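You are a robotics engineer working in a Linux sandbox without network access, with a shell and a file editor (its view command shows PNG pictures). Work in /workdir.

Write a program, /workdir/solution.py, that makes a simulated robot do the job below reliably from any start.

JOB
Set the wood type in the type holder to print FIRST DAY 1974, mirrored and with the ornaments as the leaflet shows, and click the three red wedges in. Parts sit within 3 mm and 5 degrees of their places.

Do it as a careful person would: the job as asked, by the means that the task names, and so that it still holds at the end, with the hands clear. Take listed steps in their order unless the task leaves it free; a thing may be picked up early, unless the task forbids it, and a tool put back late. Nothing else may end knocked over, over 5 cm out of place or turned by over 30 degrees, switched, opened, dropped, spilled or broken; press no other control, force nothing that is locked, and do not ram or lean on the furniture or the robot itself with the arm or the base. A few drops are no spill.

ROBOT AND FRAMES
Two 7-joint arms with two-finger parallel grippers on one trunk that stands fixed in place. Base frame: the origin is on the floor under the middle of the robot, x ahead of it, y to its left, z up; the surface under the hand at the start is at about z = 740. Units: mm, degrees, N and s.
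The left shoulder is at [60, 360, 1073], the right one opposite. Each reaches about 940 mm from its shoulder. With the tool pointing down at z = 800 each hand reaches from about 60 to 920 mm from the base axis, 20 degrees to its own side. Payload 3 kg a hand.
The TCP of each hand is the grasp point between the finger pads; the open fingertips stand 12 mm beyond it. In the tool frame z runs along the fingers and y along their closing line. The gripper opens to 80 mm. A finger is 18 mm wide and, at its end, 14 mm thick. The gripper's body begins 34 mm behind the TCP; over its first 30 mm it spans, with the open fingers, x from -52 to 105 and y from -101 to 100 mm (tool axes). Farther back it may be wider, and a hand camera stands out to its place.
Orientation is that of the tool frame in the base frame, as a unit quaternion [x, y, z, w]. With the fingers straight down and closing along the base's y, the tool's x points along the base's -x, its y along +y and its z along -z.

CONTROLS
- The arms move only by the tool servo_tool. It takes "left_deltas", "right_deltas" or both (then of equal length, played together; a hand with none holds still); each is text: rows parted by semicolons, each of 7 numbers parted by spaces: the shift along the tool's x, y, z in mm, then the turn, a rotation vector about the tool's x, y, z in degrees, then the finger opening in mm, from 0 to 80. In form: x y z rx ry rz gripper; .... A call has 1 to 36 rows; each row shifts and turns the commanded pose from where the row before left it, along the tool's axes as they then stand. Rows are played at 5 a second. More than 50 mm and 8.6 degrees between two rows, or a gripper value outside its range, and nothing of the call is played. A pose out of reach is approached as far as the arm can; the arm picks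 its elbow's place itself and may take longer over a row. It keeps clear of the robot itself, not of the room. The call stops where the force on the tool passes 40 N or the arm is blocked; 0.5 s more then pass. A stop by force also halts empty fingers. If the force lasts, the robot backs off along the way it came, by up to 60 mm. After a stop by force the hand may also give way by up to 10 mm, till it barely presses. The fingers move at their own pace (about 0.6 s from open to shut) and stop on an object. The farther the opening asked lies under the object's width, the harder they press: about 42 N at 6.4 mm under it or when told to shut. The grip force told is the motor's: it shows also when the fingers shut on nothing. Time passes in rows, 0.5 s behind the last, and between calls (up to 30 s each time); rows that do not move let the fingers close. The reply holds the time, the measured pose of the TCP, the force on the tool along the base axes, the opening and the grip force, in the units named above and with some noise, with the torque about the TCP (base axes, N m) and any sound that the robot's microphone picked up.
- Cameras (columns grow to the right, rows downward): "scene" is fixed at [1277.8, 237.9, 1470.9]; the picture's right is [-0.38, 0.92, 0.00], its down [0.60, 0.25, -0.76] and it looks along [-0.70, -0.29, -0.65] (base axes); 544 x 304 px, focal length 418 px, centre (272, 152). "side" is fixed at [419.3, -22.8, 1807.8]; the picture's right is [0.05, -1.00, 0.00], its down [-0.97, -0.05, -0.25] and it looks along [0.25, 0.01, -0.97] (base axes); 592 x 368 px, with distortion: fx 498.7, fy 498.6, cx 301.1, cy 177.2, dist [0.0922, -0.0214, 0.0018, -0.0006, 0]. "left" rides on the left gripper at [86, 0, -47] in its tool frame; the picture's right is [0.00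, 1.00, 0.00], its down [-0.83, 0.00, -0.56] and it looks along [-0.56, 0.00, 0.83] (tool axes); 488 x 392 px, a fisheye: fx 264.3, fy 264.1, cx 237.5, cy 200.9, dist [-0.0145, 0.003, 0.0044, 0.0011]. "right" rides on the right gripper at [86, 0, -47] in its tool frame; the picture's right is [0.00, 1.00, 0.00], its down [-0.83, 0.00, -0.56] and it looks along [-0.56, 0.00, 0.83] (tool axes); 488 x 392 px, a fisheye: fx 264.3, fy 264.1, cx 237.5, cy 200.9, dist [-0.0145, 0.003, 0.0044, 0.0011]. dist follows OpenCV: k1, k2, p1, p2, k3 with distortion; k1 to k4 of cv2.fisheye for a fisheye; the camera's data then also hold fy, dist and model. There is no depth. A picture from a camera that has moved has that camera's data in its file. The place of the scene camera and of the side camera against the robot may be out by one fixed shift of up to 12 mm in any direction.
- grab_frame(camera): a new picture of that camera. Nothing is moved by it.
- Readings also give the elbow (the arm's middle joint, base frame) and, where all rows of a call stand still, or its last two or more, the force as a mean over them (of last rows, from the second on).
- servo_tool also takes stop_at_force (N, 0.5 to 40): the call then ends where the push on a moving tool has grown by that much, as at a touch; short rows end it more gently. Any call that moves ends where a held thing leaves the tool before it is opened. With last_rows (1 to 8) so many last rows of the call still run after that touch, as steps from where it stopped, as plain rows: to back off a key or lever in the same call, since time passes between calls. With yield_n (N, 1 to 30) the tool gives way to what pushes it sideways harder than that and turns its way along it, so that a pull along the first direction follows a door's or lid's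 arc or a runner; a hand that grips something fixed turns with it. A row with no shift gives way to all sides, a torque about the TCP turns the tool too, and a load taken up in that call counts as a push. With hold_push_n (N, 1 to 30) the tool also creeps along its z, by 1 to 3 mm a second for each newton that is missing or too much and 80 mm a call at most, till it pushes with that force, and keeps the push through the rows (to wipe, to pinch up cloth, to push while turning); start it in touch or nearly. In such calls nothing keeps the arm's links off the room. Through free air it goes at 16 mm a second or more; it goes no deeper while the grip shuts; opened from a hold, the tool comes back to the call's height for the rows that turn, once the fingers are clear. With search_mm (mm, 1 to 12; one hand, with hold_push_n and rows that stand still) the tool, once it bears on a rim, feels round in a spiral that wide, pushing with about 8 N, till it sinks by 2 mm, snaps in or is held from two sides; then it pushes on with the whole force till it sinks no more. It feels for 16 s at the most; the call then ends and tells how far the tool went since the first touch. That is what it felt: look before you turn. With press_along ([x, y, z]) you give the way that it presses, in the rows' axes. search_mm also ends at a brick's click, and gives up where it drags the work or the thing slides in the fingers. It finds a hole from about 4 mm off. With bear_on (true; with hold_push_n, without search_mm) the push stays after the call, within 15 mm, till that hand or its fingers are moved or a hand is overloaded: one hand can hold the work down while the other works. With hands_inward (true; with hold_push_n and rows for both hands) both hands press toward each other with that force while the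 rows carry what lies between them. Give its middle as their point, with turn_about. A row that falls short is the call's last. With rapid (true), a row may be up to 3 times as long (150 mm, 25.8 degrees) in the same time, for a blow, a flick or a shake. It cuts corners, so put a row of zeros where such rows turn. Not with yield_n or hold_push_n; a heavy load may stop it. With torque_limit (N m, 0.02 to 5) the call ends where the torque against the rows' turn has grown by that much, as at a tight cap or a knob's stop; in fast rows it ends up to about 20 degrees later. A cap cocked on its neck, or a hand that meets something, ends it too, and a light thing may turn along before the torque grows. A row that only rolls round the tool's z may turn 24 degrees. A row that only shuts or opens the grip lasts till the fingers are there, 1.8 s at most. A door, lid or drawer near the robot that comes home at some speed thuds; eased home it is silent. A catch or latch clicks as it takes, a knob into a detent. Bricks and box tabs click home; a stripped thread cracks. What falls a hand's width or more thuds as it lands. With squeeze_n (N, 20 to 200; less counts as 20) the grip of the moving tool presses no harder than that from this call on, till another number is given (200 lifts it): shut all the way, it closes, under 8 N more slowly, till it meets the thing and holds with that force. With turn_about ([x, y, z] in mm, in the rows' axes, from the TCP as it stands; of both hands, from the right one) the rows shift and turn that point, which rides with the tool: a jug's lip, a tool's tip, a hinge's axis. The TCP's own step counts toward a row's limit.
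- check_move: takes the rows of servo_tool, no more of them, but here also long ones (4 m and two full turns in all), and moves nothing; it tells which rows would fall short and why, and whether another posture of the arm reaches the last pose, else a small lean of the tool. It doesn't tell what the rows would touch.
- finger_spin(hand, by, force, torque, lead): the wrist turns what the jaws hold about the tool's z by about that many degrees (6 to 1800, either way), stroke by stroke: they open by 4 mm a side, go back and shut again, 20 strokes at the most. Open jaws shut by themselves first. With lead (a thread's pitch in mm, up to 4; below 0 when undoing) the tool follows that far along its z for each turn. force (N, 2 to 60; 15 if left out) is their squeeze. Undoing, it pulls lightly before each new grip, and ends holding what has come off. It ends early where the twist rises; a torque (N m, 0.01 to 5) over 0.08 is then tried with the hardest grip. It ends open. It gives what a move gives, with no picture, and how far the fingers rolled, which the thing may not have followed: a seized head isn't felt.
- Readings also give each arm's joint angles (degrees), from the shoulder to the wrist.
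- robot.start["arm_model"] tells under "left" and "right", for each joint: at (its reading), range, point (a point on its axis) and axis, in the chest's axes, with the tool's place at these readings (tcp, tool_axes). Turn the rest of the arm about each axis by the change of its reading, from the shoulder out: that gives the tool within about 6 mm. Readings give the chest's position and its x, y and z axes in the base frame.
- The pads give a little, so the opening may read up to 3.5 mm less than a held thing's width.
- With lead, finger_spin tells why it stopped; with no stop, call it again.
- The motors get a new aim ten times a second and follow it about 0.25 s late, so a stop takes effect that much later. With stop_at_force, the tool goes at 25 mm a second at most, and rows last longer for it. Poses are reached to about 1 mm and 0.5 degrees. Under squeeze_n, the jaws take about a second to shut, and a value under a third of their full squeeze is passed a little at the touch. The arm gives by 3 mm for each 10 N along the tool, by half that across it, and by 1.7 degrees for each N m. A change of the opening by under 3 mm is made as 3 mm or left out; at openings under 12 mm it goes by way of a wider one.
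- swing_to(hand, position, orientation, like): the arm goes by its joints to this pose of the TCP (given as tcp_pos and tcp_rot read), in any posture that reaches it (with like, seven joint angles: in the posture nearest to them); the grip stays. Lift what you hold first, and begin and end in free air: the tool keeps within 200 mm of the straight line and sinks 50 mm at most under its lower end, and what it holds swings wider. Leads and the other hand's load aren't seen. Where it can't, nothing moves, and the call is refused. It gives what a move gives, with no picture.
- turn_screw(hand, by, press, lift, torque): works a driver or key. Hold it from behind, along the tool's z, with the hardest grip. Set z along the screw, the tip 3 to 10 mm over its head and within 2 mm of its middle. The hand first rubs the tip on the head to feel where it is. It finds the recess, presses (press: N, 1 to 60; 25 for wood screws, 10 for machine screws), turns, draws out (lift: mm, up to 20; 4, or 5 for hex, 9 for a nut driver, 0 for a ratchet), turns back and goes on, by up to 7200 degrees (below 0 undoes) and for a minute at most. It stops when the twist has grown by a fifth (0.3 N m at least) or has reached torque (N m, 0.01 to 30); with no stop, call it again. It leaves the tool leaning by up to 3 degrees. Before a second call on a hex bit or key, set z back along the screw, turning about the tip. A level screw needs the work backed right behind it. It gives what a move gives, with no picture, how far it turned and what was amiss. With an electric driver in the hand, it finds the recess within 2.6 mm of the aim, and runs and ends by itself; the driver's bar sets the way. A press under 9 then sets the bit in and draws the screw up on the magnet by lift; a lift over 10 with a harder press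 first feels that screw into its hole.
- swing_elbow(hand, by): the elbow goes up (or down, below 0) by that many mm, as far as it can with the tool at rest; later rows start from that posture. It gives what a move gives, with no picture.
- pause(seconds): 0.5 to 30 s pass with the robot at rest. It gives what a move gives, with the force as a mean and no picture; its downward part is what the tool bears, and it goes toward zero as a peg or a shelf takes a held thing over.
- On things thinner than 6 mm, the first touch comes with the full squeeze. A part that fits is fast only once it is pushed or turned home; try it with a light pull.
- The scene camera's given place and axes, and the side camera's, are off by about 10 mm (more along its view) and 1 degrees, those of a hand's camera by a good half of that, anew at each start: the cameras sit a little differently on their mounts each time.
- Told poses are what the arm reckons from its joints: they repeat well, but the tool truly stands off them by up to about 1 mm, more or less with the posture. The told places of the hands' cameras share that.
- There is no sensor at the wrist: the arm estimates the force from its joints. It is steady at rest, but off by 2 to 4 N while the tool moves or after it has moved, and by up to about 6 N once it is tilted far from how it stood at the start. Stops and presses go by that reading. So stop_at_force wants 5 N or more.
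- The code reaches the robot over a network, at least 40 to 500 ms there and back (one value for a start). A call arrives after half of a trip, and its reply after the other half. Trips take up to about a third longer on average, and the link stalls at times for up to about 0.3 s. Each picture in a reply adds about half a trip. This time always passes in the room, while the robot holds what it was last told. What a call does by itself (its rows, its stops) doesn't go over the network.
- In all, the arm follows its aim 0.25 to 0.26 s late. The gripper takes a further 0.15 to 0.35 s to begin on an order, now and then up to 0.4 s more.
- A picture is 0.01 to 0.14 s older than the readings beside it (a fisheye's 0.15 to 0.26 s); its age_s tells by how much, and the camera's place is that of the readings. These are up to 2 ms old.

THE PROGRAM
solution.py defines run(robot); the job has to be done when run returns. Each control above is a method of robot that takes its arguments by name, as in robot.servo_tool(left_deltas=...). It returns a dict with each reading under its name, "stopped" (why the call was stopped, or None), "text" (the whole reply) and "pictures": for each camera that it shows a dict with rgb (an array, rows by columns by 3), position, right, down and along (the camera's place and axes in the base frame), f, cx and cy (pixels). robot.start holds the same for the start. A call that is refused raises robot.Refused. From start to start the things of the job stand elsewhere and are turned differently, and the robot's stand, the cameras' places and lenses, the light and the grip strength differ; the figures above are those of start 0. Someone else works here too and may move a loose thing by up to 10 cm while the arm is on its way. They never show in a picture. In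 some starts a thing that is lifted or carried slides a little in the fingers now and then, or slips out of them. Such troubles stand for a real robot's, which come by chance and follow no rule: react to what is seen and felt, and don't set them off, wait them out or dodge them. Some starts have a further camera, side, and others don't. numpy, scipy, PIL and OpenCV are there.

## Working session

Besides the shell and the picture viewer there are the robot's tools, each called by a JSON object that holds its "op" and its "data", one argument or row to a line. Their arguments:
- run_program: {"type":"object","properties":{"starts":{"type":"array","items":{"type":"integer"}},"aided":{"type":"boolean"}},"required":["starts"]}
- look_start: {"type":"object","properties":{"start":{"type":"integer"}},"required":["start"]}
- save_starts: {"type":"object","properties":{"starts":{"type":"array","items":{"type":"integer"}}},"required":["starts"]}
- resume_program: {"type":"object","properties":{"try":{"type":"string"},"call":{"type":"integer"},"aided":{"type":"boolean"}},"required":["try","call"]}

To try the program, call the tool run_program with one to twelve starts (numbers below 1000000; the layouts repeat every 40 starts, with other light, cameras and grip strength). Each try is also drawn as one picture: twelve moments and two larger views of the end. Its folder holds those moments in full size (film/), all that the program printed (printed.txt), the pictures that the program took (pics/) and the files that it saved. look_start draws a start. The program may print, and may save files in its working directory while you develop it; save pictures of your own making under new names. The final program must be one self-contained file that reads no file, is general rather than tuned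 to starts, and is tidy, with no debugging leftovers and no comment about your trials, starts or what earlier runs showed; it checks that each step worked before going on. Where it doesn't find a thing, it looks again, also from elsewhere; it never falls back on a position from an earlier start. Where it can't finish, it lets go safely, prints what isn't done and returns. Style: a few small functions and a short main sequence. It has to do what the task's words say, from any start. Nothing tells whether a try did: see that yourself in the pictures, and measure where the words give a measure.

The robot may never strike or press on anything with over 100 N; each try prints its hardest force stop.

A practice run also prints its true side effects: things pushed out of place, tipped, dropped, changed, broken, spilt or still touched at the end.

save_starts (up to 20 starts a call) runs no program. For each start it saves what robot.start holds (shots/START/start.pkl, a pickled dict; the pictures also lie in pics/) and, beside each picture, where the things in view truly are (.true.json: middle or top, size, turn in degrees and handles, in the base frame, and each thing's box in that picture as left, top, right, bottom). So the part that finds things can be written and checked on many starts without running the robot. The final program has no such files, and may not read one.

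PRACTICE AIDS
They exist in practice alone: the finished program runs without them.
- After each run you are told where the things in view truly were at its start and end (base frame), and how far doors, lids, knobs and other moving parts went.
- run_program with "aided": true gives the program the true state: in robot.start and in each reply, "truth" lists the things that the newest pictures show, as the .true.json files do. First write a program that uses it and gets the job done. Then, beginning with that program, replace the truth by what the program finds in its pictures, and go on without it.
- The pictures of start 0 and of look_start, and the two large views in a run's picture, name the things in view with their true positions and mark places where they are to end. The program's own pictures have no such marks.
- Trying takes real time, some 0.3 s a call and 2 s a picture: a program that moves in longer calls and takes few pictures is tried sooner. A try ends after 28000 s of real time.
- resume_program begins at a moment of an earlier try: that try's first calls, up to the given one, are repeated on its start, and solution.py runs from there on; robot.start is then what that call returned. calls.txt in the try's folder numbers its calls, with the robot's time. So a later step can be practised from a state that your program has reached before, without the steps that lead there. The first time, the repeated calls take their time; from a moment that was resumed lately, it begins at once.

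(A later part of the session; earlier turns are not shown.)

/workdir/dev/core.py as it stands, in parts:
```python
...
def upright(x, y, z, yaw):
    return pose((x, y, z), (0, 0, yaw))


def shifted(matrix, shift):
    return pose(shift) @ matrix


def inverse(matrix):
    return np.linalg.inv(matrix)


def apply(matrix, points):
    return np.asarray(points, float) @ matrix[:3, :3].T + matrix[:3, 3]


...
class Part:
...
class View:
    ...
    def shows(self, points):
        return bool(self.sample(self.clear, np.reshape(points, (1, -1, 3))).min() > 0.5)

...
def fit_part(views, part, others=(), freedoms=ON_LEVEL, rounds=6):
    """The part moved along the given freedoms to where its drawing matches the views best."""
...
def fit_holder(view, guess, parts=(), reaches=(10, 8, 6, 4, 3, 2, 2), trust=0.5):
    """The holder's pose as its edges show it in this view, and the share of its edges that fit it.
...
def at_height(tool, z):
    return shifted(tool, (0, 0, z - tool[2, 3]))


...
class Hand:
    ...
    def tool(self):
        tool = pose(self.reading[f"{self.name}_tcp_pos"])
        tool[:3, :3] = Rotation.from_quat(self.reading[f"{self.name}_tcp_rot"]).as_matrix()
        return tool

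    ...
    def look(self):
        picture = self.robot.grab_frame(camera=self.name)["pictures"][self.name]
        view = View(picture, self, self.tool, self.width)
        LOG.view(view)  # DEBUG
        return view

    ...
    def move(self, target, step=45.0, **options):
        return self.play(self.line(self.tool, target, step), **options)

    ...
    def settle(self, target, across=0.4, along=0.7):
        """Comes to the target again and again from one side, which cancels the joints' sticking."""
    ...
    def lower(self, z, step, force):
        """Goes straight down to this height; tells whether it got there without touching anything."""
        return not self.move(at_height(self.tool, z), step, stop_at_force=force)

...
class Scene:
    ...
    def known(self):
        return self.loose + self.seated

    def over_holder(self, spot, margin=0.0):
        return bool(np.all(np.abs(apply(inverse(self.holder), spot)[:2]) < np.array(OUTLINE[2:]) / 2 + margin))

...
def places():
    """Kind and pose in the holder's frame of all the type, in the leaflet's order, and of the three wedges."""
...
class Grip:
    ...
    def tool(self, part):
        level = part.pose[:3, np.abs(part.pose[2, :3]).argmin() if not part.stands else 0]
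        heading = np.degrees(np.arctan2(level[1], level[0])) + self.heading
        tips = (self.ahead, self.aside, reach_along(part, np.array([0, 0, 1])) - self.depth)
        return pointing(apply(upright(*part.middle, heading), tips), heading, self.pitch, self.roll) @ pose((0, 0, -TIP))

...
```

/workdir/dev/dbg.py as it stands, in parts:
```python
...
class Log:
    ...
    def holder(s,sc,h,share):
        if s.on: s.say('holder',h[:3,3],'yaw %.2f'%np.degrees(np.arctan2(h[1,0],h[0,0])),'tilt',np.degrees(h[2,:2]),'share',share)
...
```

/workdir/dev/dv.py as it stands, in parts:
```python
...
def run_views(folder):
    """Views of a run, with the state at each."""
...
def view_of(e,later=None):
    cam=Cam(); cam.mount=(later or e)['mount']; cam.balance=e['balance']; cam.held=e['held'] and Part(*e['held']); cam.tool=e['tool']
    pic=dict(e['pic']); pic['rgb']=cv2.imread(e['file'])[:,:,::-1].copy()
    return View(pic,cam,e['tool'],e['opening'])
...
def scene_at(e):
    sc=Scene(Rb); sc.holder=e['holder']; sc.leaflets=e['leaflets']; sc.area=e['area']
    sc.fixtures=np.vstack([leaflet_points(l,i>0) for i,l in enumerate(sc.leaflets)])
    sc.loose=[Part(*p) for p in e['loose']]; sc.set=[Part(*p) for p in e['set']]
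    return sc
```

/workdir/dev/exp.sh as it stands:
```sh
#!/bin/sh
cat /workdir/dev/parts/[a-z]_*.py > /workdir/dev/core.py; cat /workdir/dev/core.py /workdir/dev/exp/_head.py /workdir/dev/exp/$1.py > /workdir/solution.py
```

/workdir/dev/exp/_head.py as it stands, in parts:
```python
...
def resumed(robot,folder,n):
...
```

```bash
cd /workdir/runs; for d in 034_start142 032_start129; do echo == $d; grep -n "stopped" $d/debug.txt | grep -v "stop_at_force" | head -2 | cut -c1-330; n=$(grep -n "stopped" $d/debug.txt | grep -v "stop_at_force" | head -1 | cut -d: -f1); sed -n "$((n-14)),$((n+6))p" $d/debug.txt | cut -c1-150; done
```

```text
== 034_start142
405: 555   move r [674.3 -14.3 785. ] hd 90 err [-0.2  0.4 -0.5] w 25.0 F [-1.   1.2  1. ] t 484.10  ['stops so far: 1, the hardest at 40 N', 'stopped in row 2 (right hand): the force on the tool passed its limit at 40 N (the readings are from after the stop); the commanded pose is now the measured one']
 541 view 59 right elbow [272.1, -141.9, 1192.1]
 541 holder [674.62  -9.45 761.95] yaw -90.07 tilt [-0.08  0.05] share 1.00
 541 hold horn change [-0.46  0.22  0.  ] [ 0.  0. -0.] misfit 0.07
 541 hold horn change [-0.36  0.22 -0.25] [ 0.   -0.91  0.  ] misfit 0.07
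 541 aim 0.49 drop 8.04
 543   move r [674.82  -9.66 804.55] hd 90 err [-0.02  0.76  0.45] w 19.4 F [ 0.3  0.7 -0.6] t 471.30  
 544   move r [674.82  -9.66 804.55] hd 90 err [ 0.58 -0.64  0.25] w 19.4 F [-0.6  0.6 -0.3] t 472.90  
 546   move r [674.82  -9.66 804.55] hd 90 err [-0.32  0.56  0.15] w 19.4 F [ 1.   1.4 -0.8] t 474.60  
 548   move r [674.5   -9.1  785.58] hd 90 err [ 0.4  -0.4  -0.48] w 19.4 F [ 0.1  0.2 -0.8] t 477.50 {'stop_at_force': 5} 
 552   move r [674.89 -20.09 785.08] hd 90 err [-0.19  3.99 -0.18] w 19.4 F [ 2.1  2.3 -0.4] t 481.00 {'stop_at_force': 5} ["stopped in row 14 (right 
 552 closed at 1.51 holder z 761.95
 553   move r [674.7 -14.4 784.9] hd 90 err [ 0.1 -0.8 -0.2] w 19.4 F [ 0.7  0.2 -0.5] t 482.00  
 554   move r [674.8 -14.4 784.7] hd 90 err [-0.5  0.1  0.3] w 19.4 F [2.2 0.9 0. ] t 483.10  
 554 free 1.80
 555   move r [674.3 -14.3 785. ] hd 90 err [-0.2  0.4 -0.5] w 25.0 F [-1.   1.2  1. ] t 484.10  ['stops so far: 1, the hardest at 40 N', 'stopped in 
 556   move r [674.1 -13.9 810. ] hd 90 err [-0.1  0.1  0.5] w 22.1 F [ 1.1  1.3 -1.1] t 485.70  ['stops so far: 1, the hardest at 40 N']
 557   move r [674.88  31.42 810.  ] hd 90 err [ 0.22 -0.02 -0.1 ] w 22.1 F [ 0.7  0.4 -1.1] t 487.10  ['stops so far: 1, the hardest at 40 N']
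 558 view 60 right elbow [273.9, -144.9, 1194.0]
 558 holder [674.85  -9.26 762.18] yaw -89.91 tilt [-0.05  0.03] share 0.98
 559 seat horn [-0.15 -0.1  -0.  ] yaw -0.21 misfit 0.10
 559 approach star left Grip(heading=180, pitch=0, roll=0, depth=4.2, ahead=0.0, aside=0.0)
== 032_start129
533: 755   move r [641.1 -41.5 783.3] hd 87 err [-0.1 -0.1  0. ] w 23.5 F [-0.6  0.4  0.5] t 614.00  ['stops so far: 1, the hardest at 40 N', 'stopped in row 3 (right hand): the force on the tool passed its limit at 40 N (the readings are from after the stop); the commanded pose is now the measured one']
586: 824   move l [643.8  -6.5 788.2] hd -93 err [-1.   0.3 -6.4] w 19.6 F [-1.6  0.9 -0.7] t 682.80 {'hold_push_n': 6, 'search_mm': 3} ['the left tool went since the first touch: [-0.8, 0.4, -0.7]', 'stops so far: 1, the hardest at 40 N', 'stopped in row 2 (left hand): it sank and bears again, or is held from two sides; the com
 741   move r [643.95   3.75 810.  ] hd 87 err [-0.05  0.45 -0.5 ] w 19.6 F [-0.2 -0.6 -0.4] t 600.90  
 742 view 71 right elbow [294.0, -207.0, 1241.9]
 742 holder [676.21 -18.68 762.01] yaw -93.19 tilt [ 0.11 -0.03] share 0.93
 742 hold 7 change [-0.29  0.05  0.  ] [-0.  0. -0.] misfit 0.06
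 742 hold 7 change [-1.69  0.06  1.16] [ 0.   -1.25 -0.  ] misfit 0.04
 742 aim 0.46 drop 5.16
 744   move r [641.75 -37.74 805.27] hd 87 err [ 0.65 -0.16 -0.07] w 19.6 F [-0.5 -0.4  0.5] t 603.00  
 745   move r [641.75 -37.74 805.27] hd 87 err [ 0.15 -0.16  0.13] w 19.6 F [-1.   0.4  1. ] t 604.60  
 747   move r [641.9  -37.9  783.44] hd 87 err [-0.6  -0.4  -0.04] w 19.6 F [ 0.1 -0.3  1.1] t 607.50 {'stop_at_force': 5} 
 751   move r [640.79 -47.4  783.42] hd 87 err [ 0.21  3.5  -0.02] w 19.6 F [ 0.7  1.9 -0.2] t 611.10 {'stop_at_force': 5} ["stopped in row 15 (right 
 751 closed at 1.99 holder z 762.01
 753   move r [641.09 -42.2  783.4 ] hd 87 err [ 0.51 -0.9  -0.2 ] w 19.6 F [ 0.3 -0.7  0. ] t 612.10  
 754   move r [641.65 -42.23 783.2 ] hd 87 err [-0.55  0.73  0.1 ] w 19.6 F [ 0.5 -1.5  0. ] t 613.00  
 754 free 2.40
 755   move r [641.1 -41.5 783.3] hd 87 err [-0.1 -0.1  0. ] w 23.5 F [-0.6  0.4  0.5] t 614.00  ['stops so far: 1, the hardest at 40 N', 'stopped in 
 756   move r [641.  -41.6 810. ] hd 87 err [-0.6 -0.5  0.2] w 23.5 F [ 0.4 -0.9  0.2] t 615.50  ['stops so far: 1, the hardest at 40 N']
 757   move r [644.08   3.98 810.  ] hd 87 err [-0.18  0.32 -0.4 ] w 23.5 F [-0.2 -1.4  0.9] t 616.90  ['stops so far: 1, the hardest at 40 N']
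 758 view 72 right elbow [296.0, -209.7, 1242.0]
 758 holder [676.26 -18.83 762.29] yaw -93.20 tilt [0.06 0.02] share 0.89
 758 seat 7 [ 0.05 -0.36  0.  ] yaw 0.78 misfit 0.08
 758 approach 4 left Grip(heading=0, pitch=0, roll=0.0, depth=4.9, ahead=0.0, aside=0.0)
```

```bash
cd /workdir/runs; n=$(grep -n "doesn't go into" 034_start139/debug.txt | head -1 | cut -d: -f1); sed -n "$((n-22)),$((n+22))p" 034_start139/debug.txt | cut -c1-170
```

```text
 810   move r [ 671.61 -227.9   810.  ] hd -30 err [-1.41  2.3  -1.3 ] w 29.4 F [-1.9 -0.4 -1.9] t 758.90  
 811 view 84 right elbow [304.1, -306.0, 1283.0]
 811 note wedge [ 670.62 -227.56  750.2 ] yaw 149.1 up 1.00 misfit 0.05
 815 note T [ 657.29 -301.31  750.2 ] yaw -86.6 up 1.00 misfit 0.41
 817   move r [ 670.62 -227.56  781.4 ] hd -31 err [-0.42 -1.04  0.1 ] w 29.4 F [-1.1 -0.3 -0.6] t 763.40  
 818   move r [ 670.62 -227.56  781.4 ] hd -31 err [ 0.48 -0.14  0.1 ] w 29.4 F [-2.2  0.4  0. ] t 765.10  
 819   move r [ 671.1 -227.7  768.2] hd -31 err [-0.2  0.1  0.2] w 29.4 F [-1.6 -1.1 -0.4] t 766.70 {'stop_at_force': 8} 
 820   move r [ 670.9 -227.6  768.4] hd -31 err [-0.1  0.   0. ] w 19.5 F [-1.6 -1.  -0.4] t 768.50  
 821   move r [ 670.66 -227.48  810.  ] hd -31 err [ 0.14 -0.12  0.3 ] w 19.5 F [-0.1 -0.5 -2. ] t 769.80  
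 821 aim 1.23 drop 7.24
 825   move r [660.31 168.47 810.  ] hd 113 err [-0.11  0.13  1.8 ] w 19.5 F [-1.5 -1.  -0.1] t 774.70  
 826 view 85 right elbow [320.0, -163.0, 1090.9]
 826 holder [702.77 149.72 762.48] yaw 112.67 tilt [0.01 0.03] share 0.87
 826 hold wedge change [-0.39  0.33 -0.  ] [ 0.  0. -0.] misfit 0.04
 826 hold wedge change [-1.21  0.28  0.66] [ 0.   -0.17 -0.  ] misfit 0.03
 826 aim 1.20 drop 7.20
 828   move r [677.16 125.25 805.9 ] hd 113 err [0.54 0.05 0.2 ] w 19.5 F [-0.9 -0.7 -0.5] t 777.30  
 829   move r [677.16 125.25 805.9 ] hd 113 err [-0.46 -0.25  0.  ] w 19.5 F [-0.4 -1.1 -0.7] t 779.00  
 830   move r [677.16 125.25 805.9 ] hd 113 err [-0.06  0.15  0.1 ] w 19.5 F [-0.1  0.1 -0.4] t 780.80  
 832   move r [677.1 125.4 786.1] hd 113 err [ 0.8  0.1 13.1] w 19.5 F [-2.2 -1.3  0.3] t 782.90 {'stop_at_force': 5} ["stopped in row 6 (right hand): the force on the to
 834   move r [677.9 125.5 786.1] hd 113 err [ 0.2  0.1 13. ] w 19.5 F [-1.7 -1.6  0.7] t 784.30 {'stop_at_force': 5} ["stopped in row 4 (right hand): the force on the to
 835   move r [678.1 125.6 786.1] hd 113 err [-0.1  0.1 13. ] w 19.5 F [-3.  -1.2  0.8] t 785.80 {'stop_at_force': 5} ["stopped in row 3 (right hand): the force on the to
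 835 SETBACK the part doesn't go into its pocket
 838   move r [677.93 125.72 810.  ] hd 113 err [-0.43 -0.02 -0.2 ] w 19.5 F [-2.  -0.4 -0.7] t 788.70  
 838 aim 1.20 drop 7.20
 840   move r [659.32 167.97 810.  ] hd 113 err [ 0.38 -0.27 -0.2 ] w 19.5 F [-1.1 -0.5  0.6] t 790.50  
 841 view 86 right elbow [319.2, -161.1, 1086.9]
 841 holder [703.05 149.74 762.77] yaw 112.65 tilt [0.01 0.04] share 0.88
 841 hold wedge change [-0.03 -0.03  0.  ] [-0.  0. -0.] misfit 0.04
 841 hold wedge change [-0.81 -0.05  0.6 ] [-0.   -0.55 -0.  ] misfit 0.03
 841 aim 1.20 drop 7.20
 843   move r [677.42 125.24 806.19] hd 113 err [-0.42  0.16  0.11] w 19.5 F [-1.9 -1.5  0.4] t 793.00  
 844   move r [677.   125.4  786.39] hd 112 err [ 1.    0.1  11.91] w 19.5 F [-1.3 -1.5 -0.4] t 795.20 {'stop_at_force': 5} ["stopped in row 7 (right hand): the force on 
 846   move r [678.   125.5  786.39] hd 112 err [-0.9  -0.2   0.41] w 19.5 F [-0.7 -0.2 -0.3] t 797.40 {'stop_at_force': 5} 
 847   move r [677.1 125.3 786.8] hd 112 err [0.  0.  0.2] w 23.7 F [-0.7 -0.2 -0.3] t 798.70  
 848   move r [677.1 125.3 810. ] hd 112 err [ 0.2  0.1 -1. ] w 23.7 F [-0.9 -0.9 -0.9] t 799.90  
 849   move r [659.59 167.97 810.  ] hd 113 err [-0.29  0.53  0.6 ] w 23.7 F [-1.7 -1.1 -0.6] t 801.70  
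 850 view 87 right elbow [318.1, -159.9, 1086.3]
 850 holder [702.76 150.   762.57] yaw 112.56 tilt [-0.01  0.  ] share 0.82
 850 seat wedge [0.15 0.02 0.  ] yaw -0.69 misfit 0.03
 851   move r [659.3 168.5 810.6] hd 113 err [ 0.3 -0.3  0.1] w 0.0 F [-1.9 -1.4 -0.5] t 804.00  
 852   move r [678.44 121.47 810.  ] hd 113 err [-0.44 -0.57 -0.6 ] w 0.0 F [-1.  -2.2 -0.8] t 805.60  
 853   move r [678.44 121.47 793.27] hd 113 err [0.16 0.13 1.03] w 0.0 F [-1.2 -1.  -1.7] t 807.40  
 854   move r [678.44 121.47 793.27] hd 113 err [-0.34 -0.37 -0.57] w 0.0 F [-0.2 -0.4  0.4] t 809.10  
 860   move r [678.1  121.1  770.77] hd 113 err [ 1.    0.3  12.53] w 0.0 F [-1.8 -2.4  3.1] t 814.60 {'stop_at_force': 25} ['heard: snap', "stopped in row 23 (right hand
```

```bash
cd /workdir/dev; grep -n " 780.8 s" ../runs/034_start139/calls.txt; cat > exp/e14.py <<'EOF'

def run(robot):
    scene=resumed(robot,'034_start139',85); hand=scene.hands[1]
    H=upright(702.77,149.72,762,112.67); along=H[:3,0]; across=H[:3,1]
    r=robot.grab_frame(camera='right')
    for t in r.get('truth',[]):
        if scene.over_holder(t['centre'],10): LOG.say('TRUTH',t['name'],apply(inverse(H),t['centre']),t['yaw'],t['tilt'],t['size'])
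    start=hand.tool.copy()
    for a,c in [(0,0),(0,-.8),(0,.8),(-1,-.8),(-2,-.8),(1,0),(2,0),(3,0),(4,0),(-1,0),(-2,0),(-3,0)]:
        ready=shifted(start,a*along+c*across); hand.settle(ready,0.3,0.4)
        hand.lower(793,2,5)
        LOG.say('PROBE',a,c,'foot',hand.tool[2,3]-778.9,apply(inverse(H),hand.tool[:3,3]),hand.reading['right_force'],hand.reading['right_joint angles'])
        if hand.reading['stopped']: hand.look(); robot.grab_frame(camera='scene')
        hand.move(at_height(hand.tool,start[2,3]),step=5)
EOF
sh exp.sh e14
```

```text
415:415 780.8 s servo_tool
```

{"op": "resume_program", "data": {
  "try": "034_start139",
  "call": 415,
  "aided": true
}}

```text
start 139: the program ran to its end; ended at 886 s after 69 calls; force stops 0; side effects: tf wedge2 is still touched; picture: runs/039_start139/film.png
truly, at the start (base frame, mm): type holder middle [703.0, 150.0, 751.0], turned 113.0 degrees; letter f type middle [661.0, -85.0, 752.0], turned 165.0 degrees; letter i type middle [793.0, 472.0, 752.0], turned -91.0 degrees; letter r type middle [644.0, 363.0, 752.0], turned 158.0 degrees; letter s type middle [518.0, 30.0, 752.0], turned 49.0 degrees; letter t type middle [714.0, 352.0, 752.0], turned 84.0 degrees; letter d type middle [598.0, -27.0, 752.0], turned 57.0 degrees; letter a type middle [727.0, 17.0, 752.0], turned 46.0 degrees; letter y type middle [573.0, 289.0, 752.0], turned -61.0 degrees; post horn type middle [620.0, -168.0, 752.0], turned 158.0 degrees; star type middle [638.0, 462.0, 752.0], turned 145.0 degrees; figure one type middle [626.0, 15.0, 752.0], turned -128.0 degrees; figure nine type middle [786.0, 387.0, 752.0], turned -94.0 degrees; figure seven type middle [560.0, 39.0, 752.0], turned -114.0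 degrees; figure four type middle [577.0, 185.0, 752.0], turned 111.0 degrees; star type middle [677.0, 294.0, 752.0], turned -83.0 degrees
truly, at the end (base frame, mm): type holder middle [703.0, 150.0, 751.0], turned 113.0 degrees; letter f type middle [650.0, 191.0, 762.0], turned 113.0 degrees; letter i type middle [654.0, 180.0, 762.0], turned 113.0 degrees; letter r type middle [659.0, 168.0, 762.0], turned 113.0 degrees; letter s type middle [665.0, 155.0, 762.0], turned 113.0 degrees; letter t type middle [674.0, 135.0, 762.0], turned 113.0 degrees; letter d type middle [678.0, 208.0, 762.0], turned 113.0 degrees; letter a type middle [685.0, 193.0, 762.0], turned 113.0 degrees; letter y type middle [692.0, 178.0, 762.0], turned 113.0 degrees; post horn type middle [701.0, 155.0, 762.0], turned 113.0 degrees; star type middle [709.0, 224.0, 762.0], turned 113.0 degrees; figure one type middle [714.0, 211.0, 762.0], turned 113.0 degrees; figure nine type middle [719.0, 200.0, 762.0], turned 113.0 degrees; figure seven type middle [724.0, 187.0, 762.0], turned 113.0 degrees; figure four type middle [730.0, 173.0, 762.0], turned 113.0 degrees; star type middle [737.0, 157.0, 762.0], turned -68.0 degrees
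```

```bash
cd /workdir/runs; grep "TRUTH\|PROBE" 039*/debug.txt | cut -c1-170
```

```text
 720 TRUTH type holder [  0.17  -0.32 -11.  ] 113.00 0 [176.0, 112.0, 22.0]
 720 TRUTH letter f type [58.43 32.78  0.  ] 113.00 0 [13.0, 21.0, 23.0]
 720 TRUTH letter i type [46.74 33.33  0.  ] 112.00 0 [10.0, 21.0, 23.0]
 720 TRUTH letter r type [33.35 32.42  0.  ] 113.00 0 [15.0, 21.0, 23.0]
 720 TRUTH letter s type [16.28 33.05  0.  ] 113.00 0 [14.0, 21.0, 23.0]
 720 TRUTH letter t type [-0.8  33.68  0.  ] 113.00 0 [16.0, 21.0, 23.0]
 720 TRUTH letter d type [63.32  0.39  0.  ] 113.00 0 [16.0, 21.0, 23.0]
 720 TRUTH letter a type [46.79 -0.28  0.  ] 113.00 0 [17.0, 21.0, 23.0]
 720 TRUTH letter y type [30.25 -0.96  0.  ] 113.00 0 [16.0, 21.0, 23.0]
 720 TRUTH post horn type [ 5.55 -0.4   0.  ] 113.00 0 [33.0, 21.0, 23.0]
 720 TRUTH star type [ 66.14 -34.38   0.  ] 113.00 0 [16.0, 21.0, 23.0]
 720 TRUTH figure one type [ 52.22 -33.98   0.  ] 113.00 0 [12.0, 21.0, 23.0]
 720 TRUTH figure nine type [ 40.14 -34.36   0.  ] 113.00 0 [14.0, 21.0, 23.0]
 720 TRUTH figure seven type [ 26.22 -33.96   0.  ] 113.00 0 [14.0, 21.0, 23.0]
 720 TRUTH figure four type [ 10.99 -34.1    0.  ] 113.00 0 [16.0, 21.0, 23.0]
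 720 TRUTH star type [ -6.48 -34.39   0.  ] -68.00 0 [16.0, 21.0, 23.0]
 724 PROBE 0 0 foot 20.20 [-12.83  31.88  37.1 ] [-0.7, -1.4, 0.4] [25.6, 69.3, 24.4, 52.1, -26.1, 62.8, -65.6]
 735 PROBE 0 -0.80 foot 20.20 [-12.99  31.73  37.1 ] [-0.8, -1.2, -0.4] [25.6, 69.3, 24.4, 52.2, -26.0, 62.7, -65.6]
 755 PROBE 0 0.80 foot 13.40 [-13.08  33.61  30.3 ] [-0.8, -0.6, -0.8] [25.6, 69.4, 24.1, 52.9, -25.9, 61.9, -65.5]
 772 PROBE -1 -0.80 foot 13.20 [-13.77  31.95  30.1 ] [-1.4, -0.6, -0.4] [25.9, 69.8, 23.8, 52.0, -25.6, 62.2, -65.8]
 789 PROBE -2 -0.80 foot 13.80 [-14.99  32.13  30.7 ] [-1.8, -0.6, -1.0] [25.8, 69.6, 23.6, 52.3, -25.4, 62.0, -65.9]
 795 PROBE 1 0 foot 13.50 [-11.4   32.69  30.4 ] [-0.1, -0.5, -0.2] [26.2, 69.7, 23.5, 52.0, -25.2, 62.1, -65.8]
 809 PROBE 2 0 foot 13.10 [-11.13  33.34  30.  ] [-1.3, -0.9, -0.5] [26.3, 69.6, 23.2, 52.3, -25.0, 61.9, -65.7]
 824 PROBE 3 0 foot 14.60 [-10.5   33.29  31.5 ] [-0.8, -2.0, -0.1] [26.5, 69.4, 22.9, 52.3, -24.7, 62.0, -65.8]
 829 PROBE 4 0 foot 24.90 [-8.55 33.02 41.8 ] [-1.7, -0.5, 0.0] [26.9, 68.8, 22.9, 51.7, -24.5, 63.5, -65.8]
 838 PROBE -1 0 foot 25.10 [-13.7   32.89  42.  ] [-1.3, -2.3, -0.6] [26.1, 68.0, 23.0, 53.4, -24.3, 62.3, -66.0]
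 849 PROBE -2 0 foot 22.40 [-14.91  32.85  39.3 ] [-0.4, -2.2, -0.1] [26.0, 68.1, 22.8, 53.6, -24.2, 62.0, -66.1]
 857 PROBE -3 0 foot 22.30 [-15.26  32.79  39.2 ] [-0.7, -1.1, 1.1] [26.3, 68.1, 22.5, 53.4, -24.3, 62.2, -65.9]
```

```bash
cd /workdir/dev; sed -n '40,80p' dv.py; cat > t80.py <<'EOF'
from dv import *
import sys
folder='/workdir/runs/'+sys.argv[1]; idx=[int(a) for a in sys.argv[2:]]
L=run_views(folder)
for e in L:
    if len(e['set'])<=max(idx)-0: continue
    v=view_of(e); sc=scene_at(e)
    if not v.shows(apply(sc.holder,[[0,33,10],[20,33,10]])) or np.linalg.norm(v.eye-sc.holder[:3,3])>220: continue
    H,share=fit_holder(v,sc.holder,sc.seated,(5,4,3,2,2))
    if share<0.7: continue
    sc.holder=H; out=[]
    for i in idx:
        pl=places()[i]; known=sc.seated
        p=fit_part([v],Part(pl.kind,H@pl.pose,seated=True),known[:i]+known[i+1:])
        out.append('%s %.1f (%.2f)'%(pl.kind,(inverse(H@pl.pose)@p.pose)[0,3],p.misfit))
    print(e['n'],len(e['set']),e['held'] and e['held'][0],out)
EOF
python t80.py 034_start139 2 3 4
```

```text
    out=[]; f=open(folder+'/views.pkl','rb')
    while True:
        try: out.append(pickle.load(f))
        except Exception: break
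    pics=[p for p in sorted(glob.glob(folder+'/pics/*.png'),key=lambda p:int(os.path.basename(p).split('_')[0])) if p.endswith(('_left.png','_right.png'))]
    pics=pics[-len(out):]
    for e,p in zip(out,pics):
        e['file']=p
    return out
def view_of(e,later=None):
    cam=Cam(); cam.mount=(later or e)['mount']; cam.balance=e['balance']; cam.held=e['held'] and Part(*e['held']); cam.tool=e['tool']
    pic=dict(e['pic']); pic['rgb']=cv2.imread(e['file'])[:,:,::-1].copy()
    return View(pic,cam,e['tool'],e['opening'])
def crop(view,point,r=40,n=360):
    px=view.project(point); rgb=np.asarray(view.picture['rgb']); 
    k=r*view.focal[0]/np.linalg.norm(view.eye-point)
    M=np.array([[2*k/n,0,px[0]-k],[0,2*k/n,px[1]-k]])
    return np.clip(cv2.warpAffine(rgb,M,(n,n),flags=cv2.INTER_CUBIC|cv2.WARP_INVERSE_MAP)*1.3,0,255).astype(np.uint8)
class Rb:
    start=pickle.load(open('/workdir/shots/0/start.pkl','rb'))
def scene_at(e):
    sc=Scene(Rb); sc.holder=e['holder']; sc.leaflets=e['leaflets']; sc.area=e['area']
    sc.fixtures=np.vstack([leaflet_points(l,i>0) for i,l in enumerate(sc.leaflets)])
    sc.loose=[Part(*p) for p in e['loose']]; sc.set=[Part(*p) for p in e['set']]
    return sc
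46 5 D ['R 0.6 (0.34)', 'S -0.4 (0.39)', 'T 1.8 (0.15)']
47 5 None ['R 0.2 (0.31)', 'S -0.9 (0.38)', 'T 1.3 (0.12)']
49 6 A ['R 0.3 (0.26)', 'S 0.1 (0.31)', 'T 1.4 (0.10)']
50 6 None ['R 0.4 (0.20)', 'S -2.4 (0.18)', 'T -3.1 (0.08)']
54 7 Y ['R 0.5 (0.16)', 'S -2.3 (0.15)', 'T -3.1 (0.07)']
55 7 None ['R 0.6 (0.15)', 'S -2.4 (0.16)', 'T -3.1 (0.07)']
57 8 horn ['R -0.2 (0.15)', 'S -3.0 (0.12)', 'T -3.9 (0.09)']
58 8 None ['R 0.2 (0.15)', 'S -2.4 (0.11)', 'T -3.5 (0.07)']
60 9 star ['R 0.5 (0.21)', 'S -2.3 (0.24)', 'T -2.7 (0.10)']
61 9 None ['R 0.6 (0.25)', 'S -2.3 (0.27)', 'T -2.6 (0.09)']
63 10 1 ['R 0.4 (0.22)', 'S -2.4 (0.25)', 'T -3.1 (0.10)']
64 10 None ['R 0.1 (0.17)', 'S -2.6 (0.20)', 'T -3.4 (0.09)']
68 11 9 ['R 0.7 (0.15)', 'S -2.0 (0.16)', 'T -2.9 (0.07)']
69 11 None ['R 0.7 (0.16)', 'S -1.9 (0.15)', 'T -2.9 (0.07)']
71 12 7 ['R 0.4 (0.13)', 'S -2.3 (0.12)', 'T -3.4 (0.07)']
72 12 None ['R 0.5 (0.13)', 'S -2.1 (0.13)', 'T -3.2 (0.07)']
74 13 4 ['R -0.0 (0.13)', 'S -2.6 (0.12)', 'T -3.7 (0.08)']
75 13 None ['R 0.0 (0.11)', 'S -2.6 (0.12)', 'T -3.7 (0.07)']
77 14 star ['R 0.1 (0.14)', 'S -2.5 (0.11)', 'T -3.7 (0.09)']
78 14 None ['R 0.2 (0.15)', 'S -2.5 (0.11)', 'T -3.7 (0.08)']
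85 16 wedge ['R 0.0 (0.30)', 'S -1.6 (0.32)', 'T 0.5 (0.33)']
86 16 wedge ['R -0.1 (0.25)', 'S -1.7 (0.31)', 'T -3.2 (0.17)']
89 17 wedge ['R -0.2 (0.18)', 'S -0.7 (0.15)', 'T -0.2 (0.07)']
90 17 None ['R -0.3 (0.19)', 'S -0.8 (0.13)', 'T -0.3 (0.07)']
92 18 wedge ['R -0.2 (0.17)', 'S -0.7 (0.12)', 'T -0.4 (0.09)']
94 19 None ['R 0.6 (0.15)', 'S -0.1 (0.19)', 'T 0.5 (0.11)']
95 19 None ['R 0.6 (0.12)', 'S 0.2 (0.13)', 'T 0.4 (0.09)']
```

```bash
cd /workdir/runs; awk '/view 49 /{c=1} c; /view 50 /{exit}' 034_start139/debug.txt | cut -c1-190
```

```text
 428 view 49 left elbow [324.8, 290.8, 1250.1]
 428 holder [704.24 150.45 762.53] yaw 112.63 tilt [ 0.08 -0.03] share 0.95
 428 hold A change [0.26 0.12 0.  ] [ 0. -0. -0.] misfit 0.04
 428 hold A change [0.09 0.12 0.11] [-0.   -0.64  0.  ] misfit 0.04
 429 aim 0.42 drop 7.46
 430   move l [688.17 188.66 805.69] hd -67 err [0.23 0.04 0.31] w 19.5 F [-1.1 -0.2 -0.1] t 336.70  
 432   move l [688.4  188.7  786.16] hd -68 err [0.2  0.3  0.44] w 19.5 F [-1.1  0.8  0.5] t 339.70 {'stop_at_force': 5} 
 435   move l [684.65 198.48 786.61] hd -68 err [ 1.75 -4.98  0.19] w 19.5 F [-0.3 -0.8  1. ] t 342.80 {'stop_at_force': 5} ["stopped in row 12 (left hand): the force on the tool changed by 
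 435 closed at 0.23 holder z 762.53
 436   move l [687.05 191.93 786.8 ] hd -68 err [-0.05  0.37 -1.1 ] w 19.5 F [-0.1  0.8  0.4] t 344.00  
 436 free 1.34
 437   move l [687.  192.3 785.7] hd -68 err [-0.1 -0.1  0.4] w 23.7 F [-2.   1.6 -0.2] t 345.40  
 438   move l [686.9 192.2 810. ] hd -68 err [-0.3  0.1 -0.5] w 23.7 F [-1.1  1.4  0.3] t 346.50  
 439   move l [703.97 150.75 810.  ] hd -67 err [0.53 0.05 0.5 ] w 23.7 F [-1.   0.9 -1.5] t 348.30  
 440 view 50 left elbow [324.9, 289.2, 1251.2]
```

```bash
cd /workdir/runs; grep -h "SHORT\| elbow \[.*\] \[" 03[2-4]_*/debug.txt | cut -c1-150 | head -30; n=$(grep -n "SHORT" 034_start142/debug.txt | head -1 | cut -d: -f1); sed -n "$((n-45)),$((n+3))p" 034_start142/debug.txt | grep "move l\|left\|elbow\|SHORT" | cut -c1-120
```

```text
 504 elbow [361.0, 471.0, 1133.9] [347.1, 497.0, 1148.9]
 270 elbow [363.0, -347.9, 1194.0] [344.9, -298.0, 1220.1]
 319 elbow [-107.0, 494.0, 1320.1] [-60.1, 364.2, 1377.0]
 625 elbow [-109.8, 502.0, 1314.1] [-45.9, 332.0, 1381.0]
 514 elbow [338.0, 397.0, 1240.2] [313.1, 311.1, 1272.9]
1190 elbow [-107.0, 496.0, 1318.1] [-66.0, 378.0, 1374.0]
1557 elbow [-106.9, -497.9, 1316.8] [-36.0, -314.1, 1381.9]
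1770 elbow [248.1, 547.9, 1262.9] [260.9, 426.0, 1322.0]
1802 elbow [301.9, 499.3, 1242.0] [309.0, 440.9, 1267.8]
1806 elbow [327.9, 449.9, 1237.0] [323.1, 406.9, 1261.0]
1905 elbow [301.0, 172.9, 1190.1] [325.0, 232.1, 1215.0]
 348 elbow [261.1, 133.1, 1193.9] [298.0, 192.0, 1219.0]
 759 elbow [360.9, -268.2, 1161.0] [320.1, -204.1, 1195.0]
1116 elbow [331.1, 186.1, 1128.0] [346.0, 217.9, 1142.9]
 340 elbow [313.8, 181.0, 1172.1] [338.0, 253.0, 1207.0]
 895 elbow [361.1, 316.1, 1191.0] [296.9, 217.1, 1245.9]
 977 elbow [212.0, -117.9, 1230.8] [264.1, -192.0, 1264.9]
1123 elbow [-110.0, -504.9, 1310.7] [-59.0, -362.9, 1376.9]
 511 elbow [324.9, 189.1, 1157.9] [335.0, 214.0, 1171.9]
 905 elbow [309.9, 154.1, 1115.1] [278.0, 126.0, 1137.9]
 555 elbow [363.1, 380.0, 1193.8] [335.9, 280.9, 1228.0]
 424 elbow [336.0, -391.9, 1243.9] [257.0, -248.8, 1308.0]
 592 elbow [-110.9, -493.9, 1316.8] [-68.9, -373.1, 1372.9]
 713 elbow [276.0, 488.0, 1281.9] [271.1, 402.9, 1318.0]
 715 SHORT [163.7, -98.8, -88.8, 84.4, -99.1, 90.3, -27.0]
 718 elbow [357.9, 491.9, 1098.0] [318.0, 380.0, 1272.0]
 720 SHORT [163.8, -98.6, -89.2, 86.2, -98.5, 90.5, -21.0]
 726 elbow [359.1, 488.8, 1098.9] [316.0, 375.0, 1275.1]
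 728 SHORT [163.9, -97.6, -90.0, 86.4, -97.7, 89.6, -19.8]
 732 elbow [359.0, 487.9, 1103.9] [314.1, 371.9, 1278.0]
 671   move l [641.3 -94.8 810. ] hd -90 err [0.4 0.7 0.1] w 23.5 F [-0.3  1.2  0.4] t 622.60  ['stops so far: 1, the ha
 672 view 71 left elbow [246.9, 113.0, 1177.2]
 674   move l [350. 500. 980.] hd 0 err [2.2 0.9 0. ] w 23.5 F [-0.4  0.6  1.1] t 627.20  ['stops so far: 1, the hardest
 677 view 72 right elbow [294.1, -245.0, 1269.8]
 688 view 73 right elbow [352.1, -305.1, 1207.9]
 699 view 74 right elbow [351.1, -303.0, 1211.0]
 700 approach 4 left Grip(heading=0, pitch=0, roll=0, depth=4.2, ahead=0.0, aside=0.0)
 704   move l [582.42 267.95 810.  ] hd -154 err [ 0.78 -0.05  0.6 ] w 29.5 F [ 0.4  0.6 -0.6] t 667.60  ['stops so far:
 705 view 75 left elbow [276.0, 459.0, 1297.0]
 709   move l [583.38 268.12 781.4 ] hd -155 err [-0.58 -0.02  0.3 ] w 29.5 F [ 1.1  0.3 -0.2] t 671.50  ['stops so far:
 710   move l [582.8 268.1 768.2] hd -155 err [ 0.5  0.6 -0.3] w 29.5 F [-0.4  1.4  0.7] t 672.90 {'stop_at_force': 8} [
 711   move l [583.3 268.7 767.9] hd -155 err [-0.1  0.   0. ] w 19.4 F [-0.4  1.3  0.7] t 674.60  ['stops so far: 1, th
 712   move l [583.15 268.95 810.  ] hd -155 err [-0.25 -0.75  0.2 ] w 19.4 F [ 0.   0.3 -1. ] t 675.90  ['stops so far:
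 713 elbow [276.0, 488.0, 1281.9] [271.1, 402.9, 1318.0]
 715   move l [641.47 -64.95 810.  ] hd -90 err [-5.17 27.05 -1.  ] w 19.4 F [0.6 0.1 0.8] t 680.50  ['stops so far: 1, 
 715 SHORT [163.7, -98.8, -88.8, 84.4, -99.1, 90.3, -27.0]
 717   move l [512.86  47.33 809.  ] hd -95 err [ 0.24 -0.13  1.1 ] w 19.4 F [ 0.7  0.7 -0.9] t 682.40  ['stops so far: 
 718 elbow [357.9, 491.9, 1098.0] [318.0, 380.0, 1272.0]
 720   move l [641.47 -64.95 810.  ] hd -90 err [-20.47  18.35  -1.3 ] w 19.4 F [-0.8  0.5  0.7] t 686.40  ['stops so fa
```

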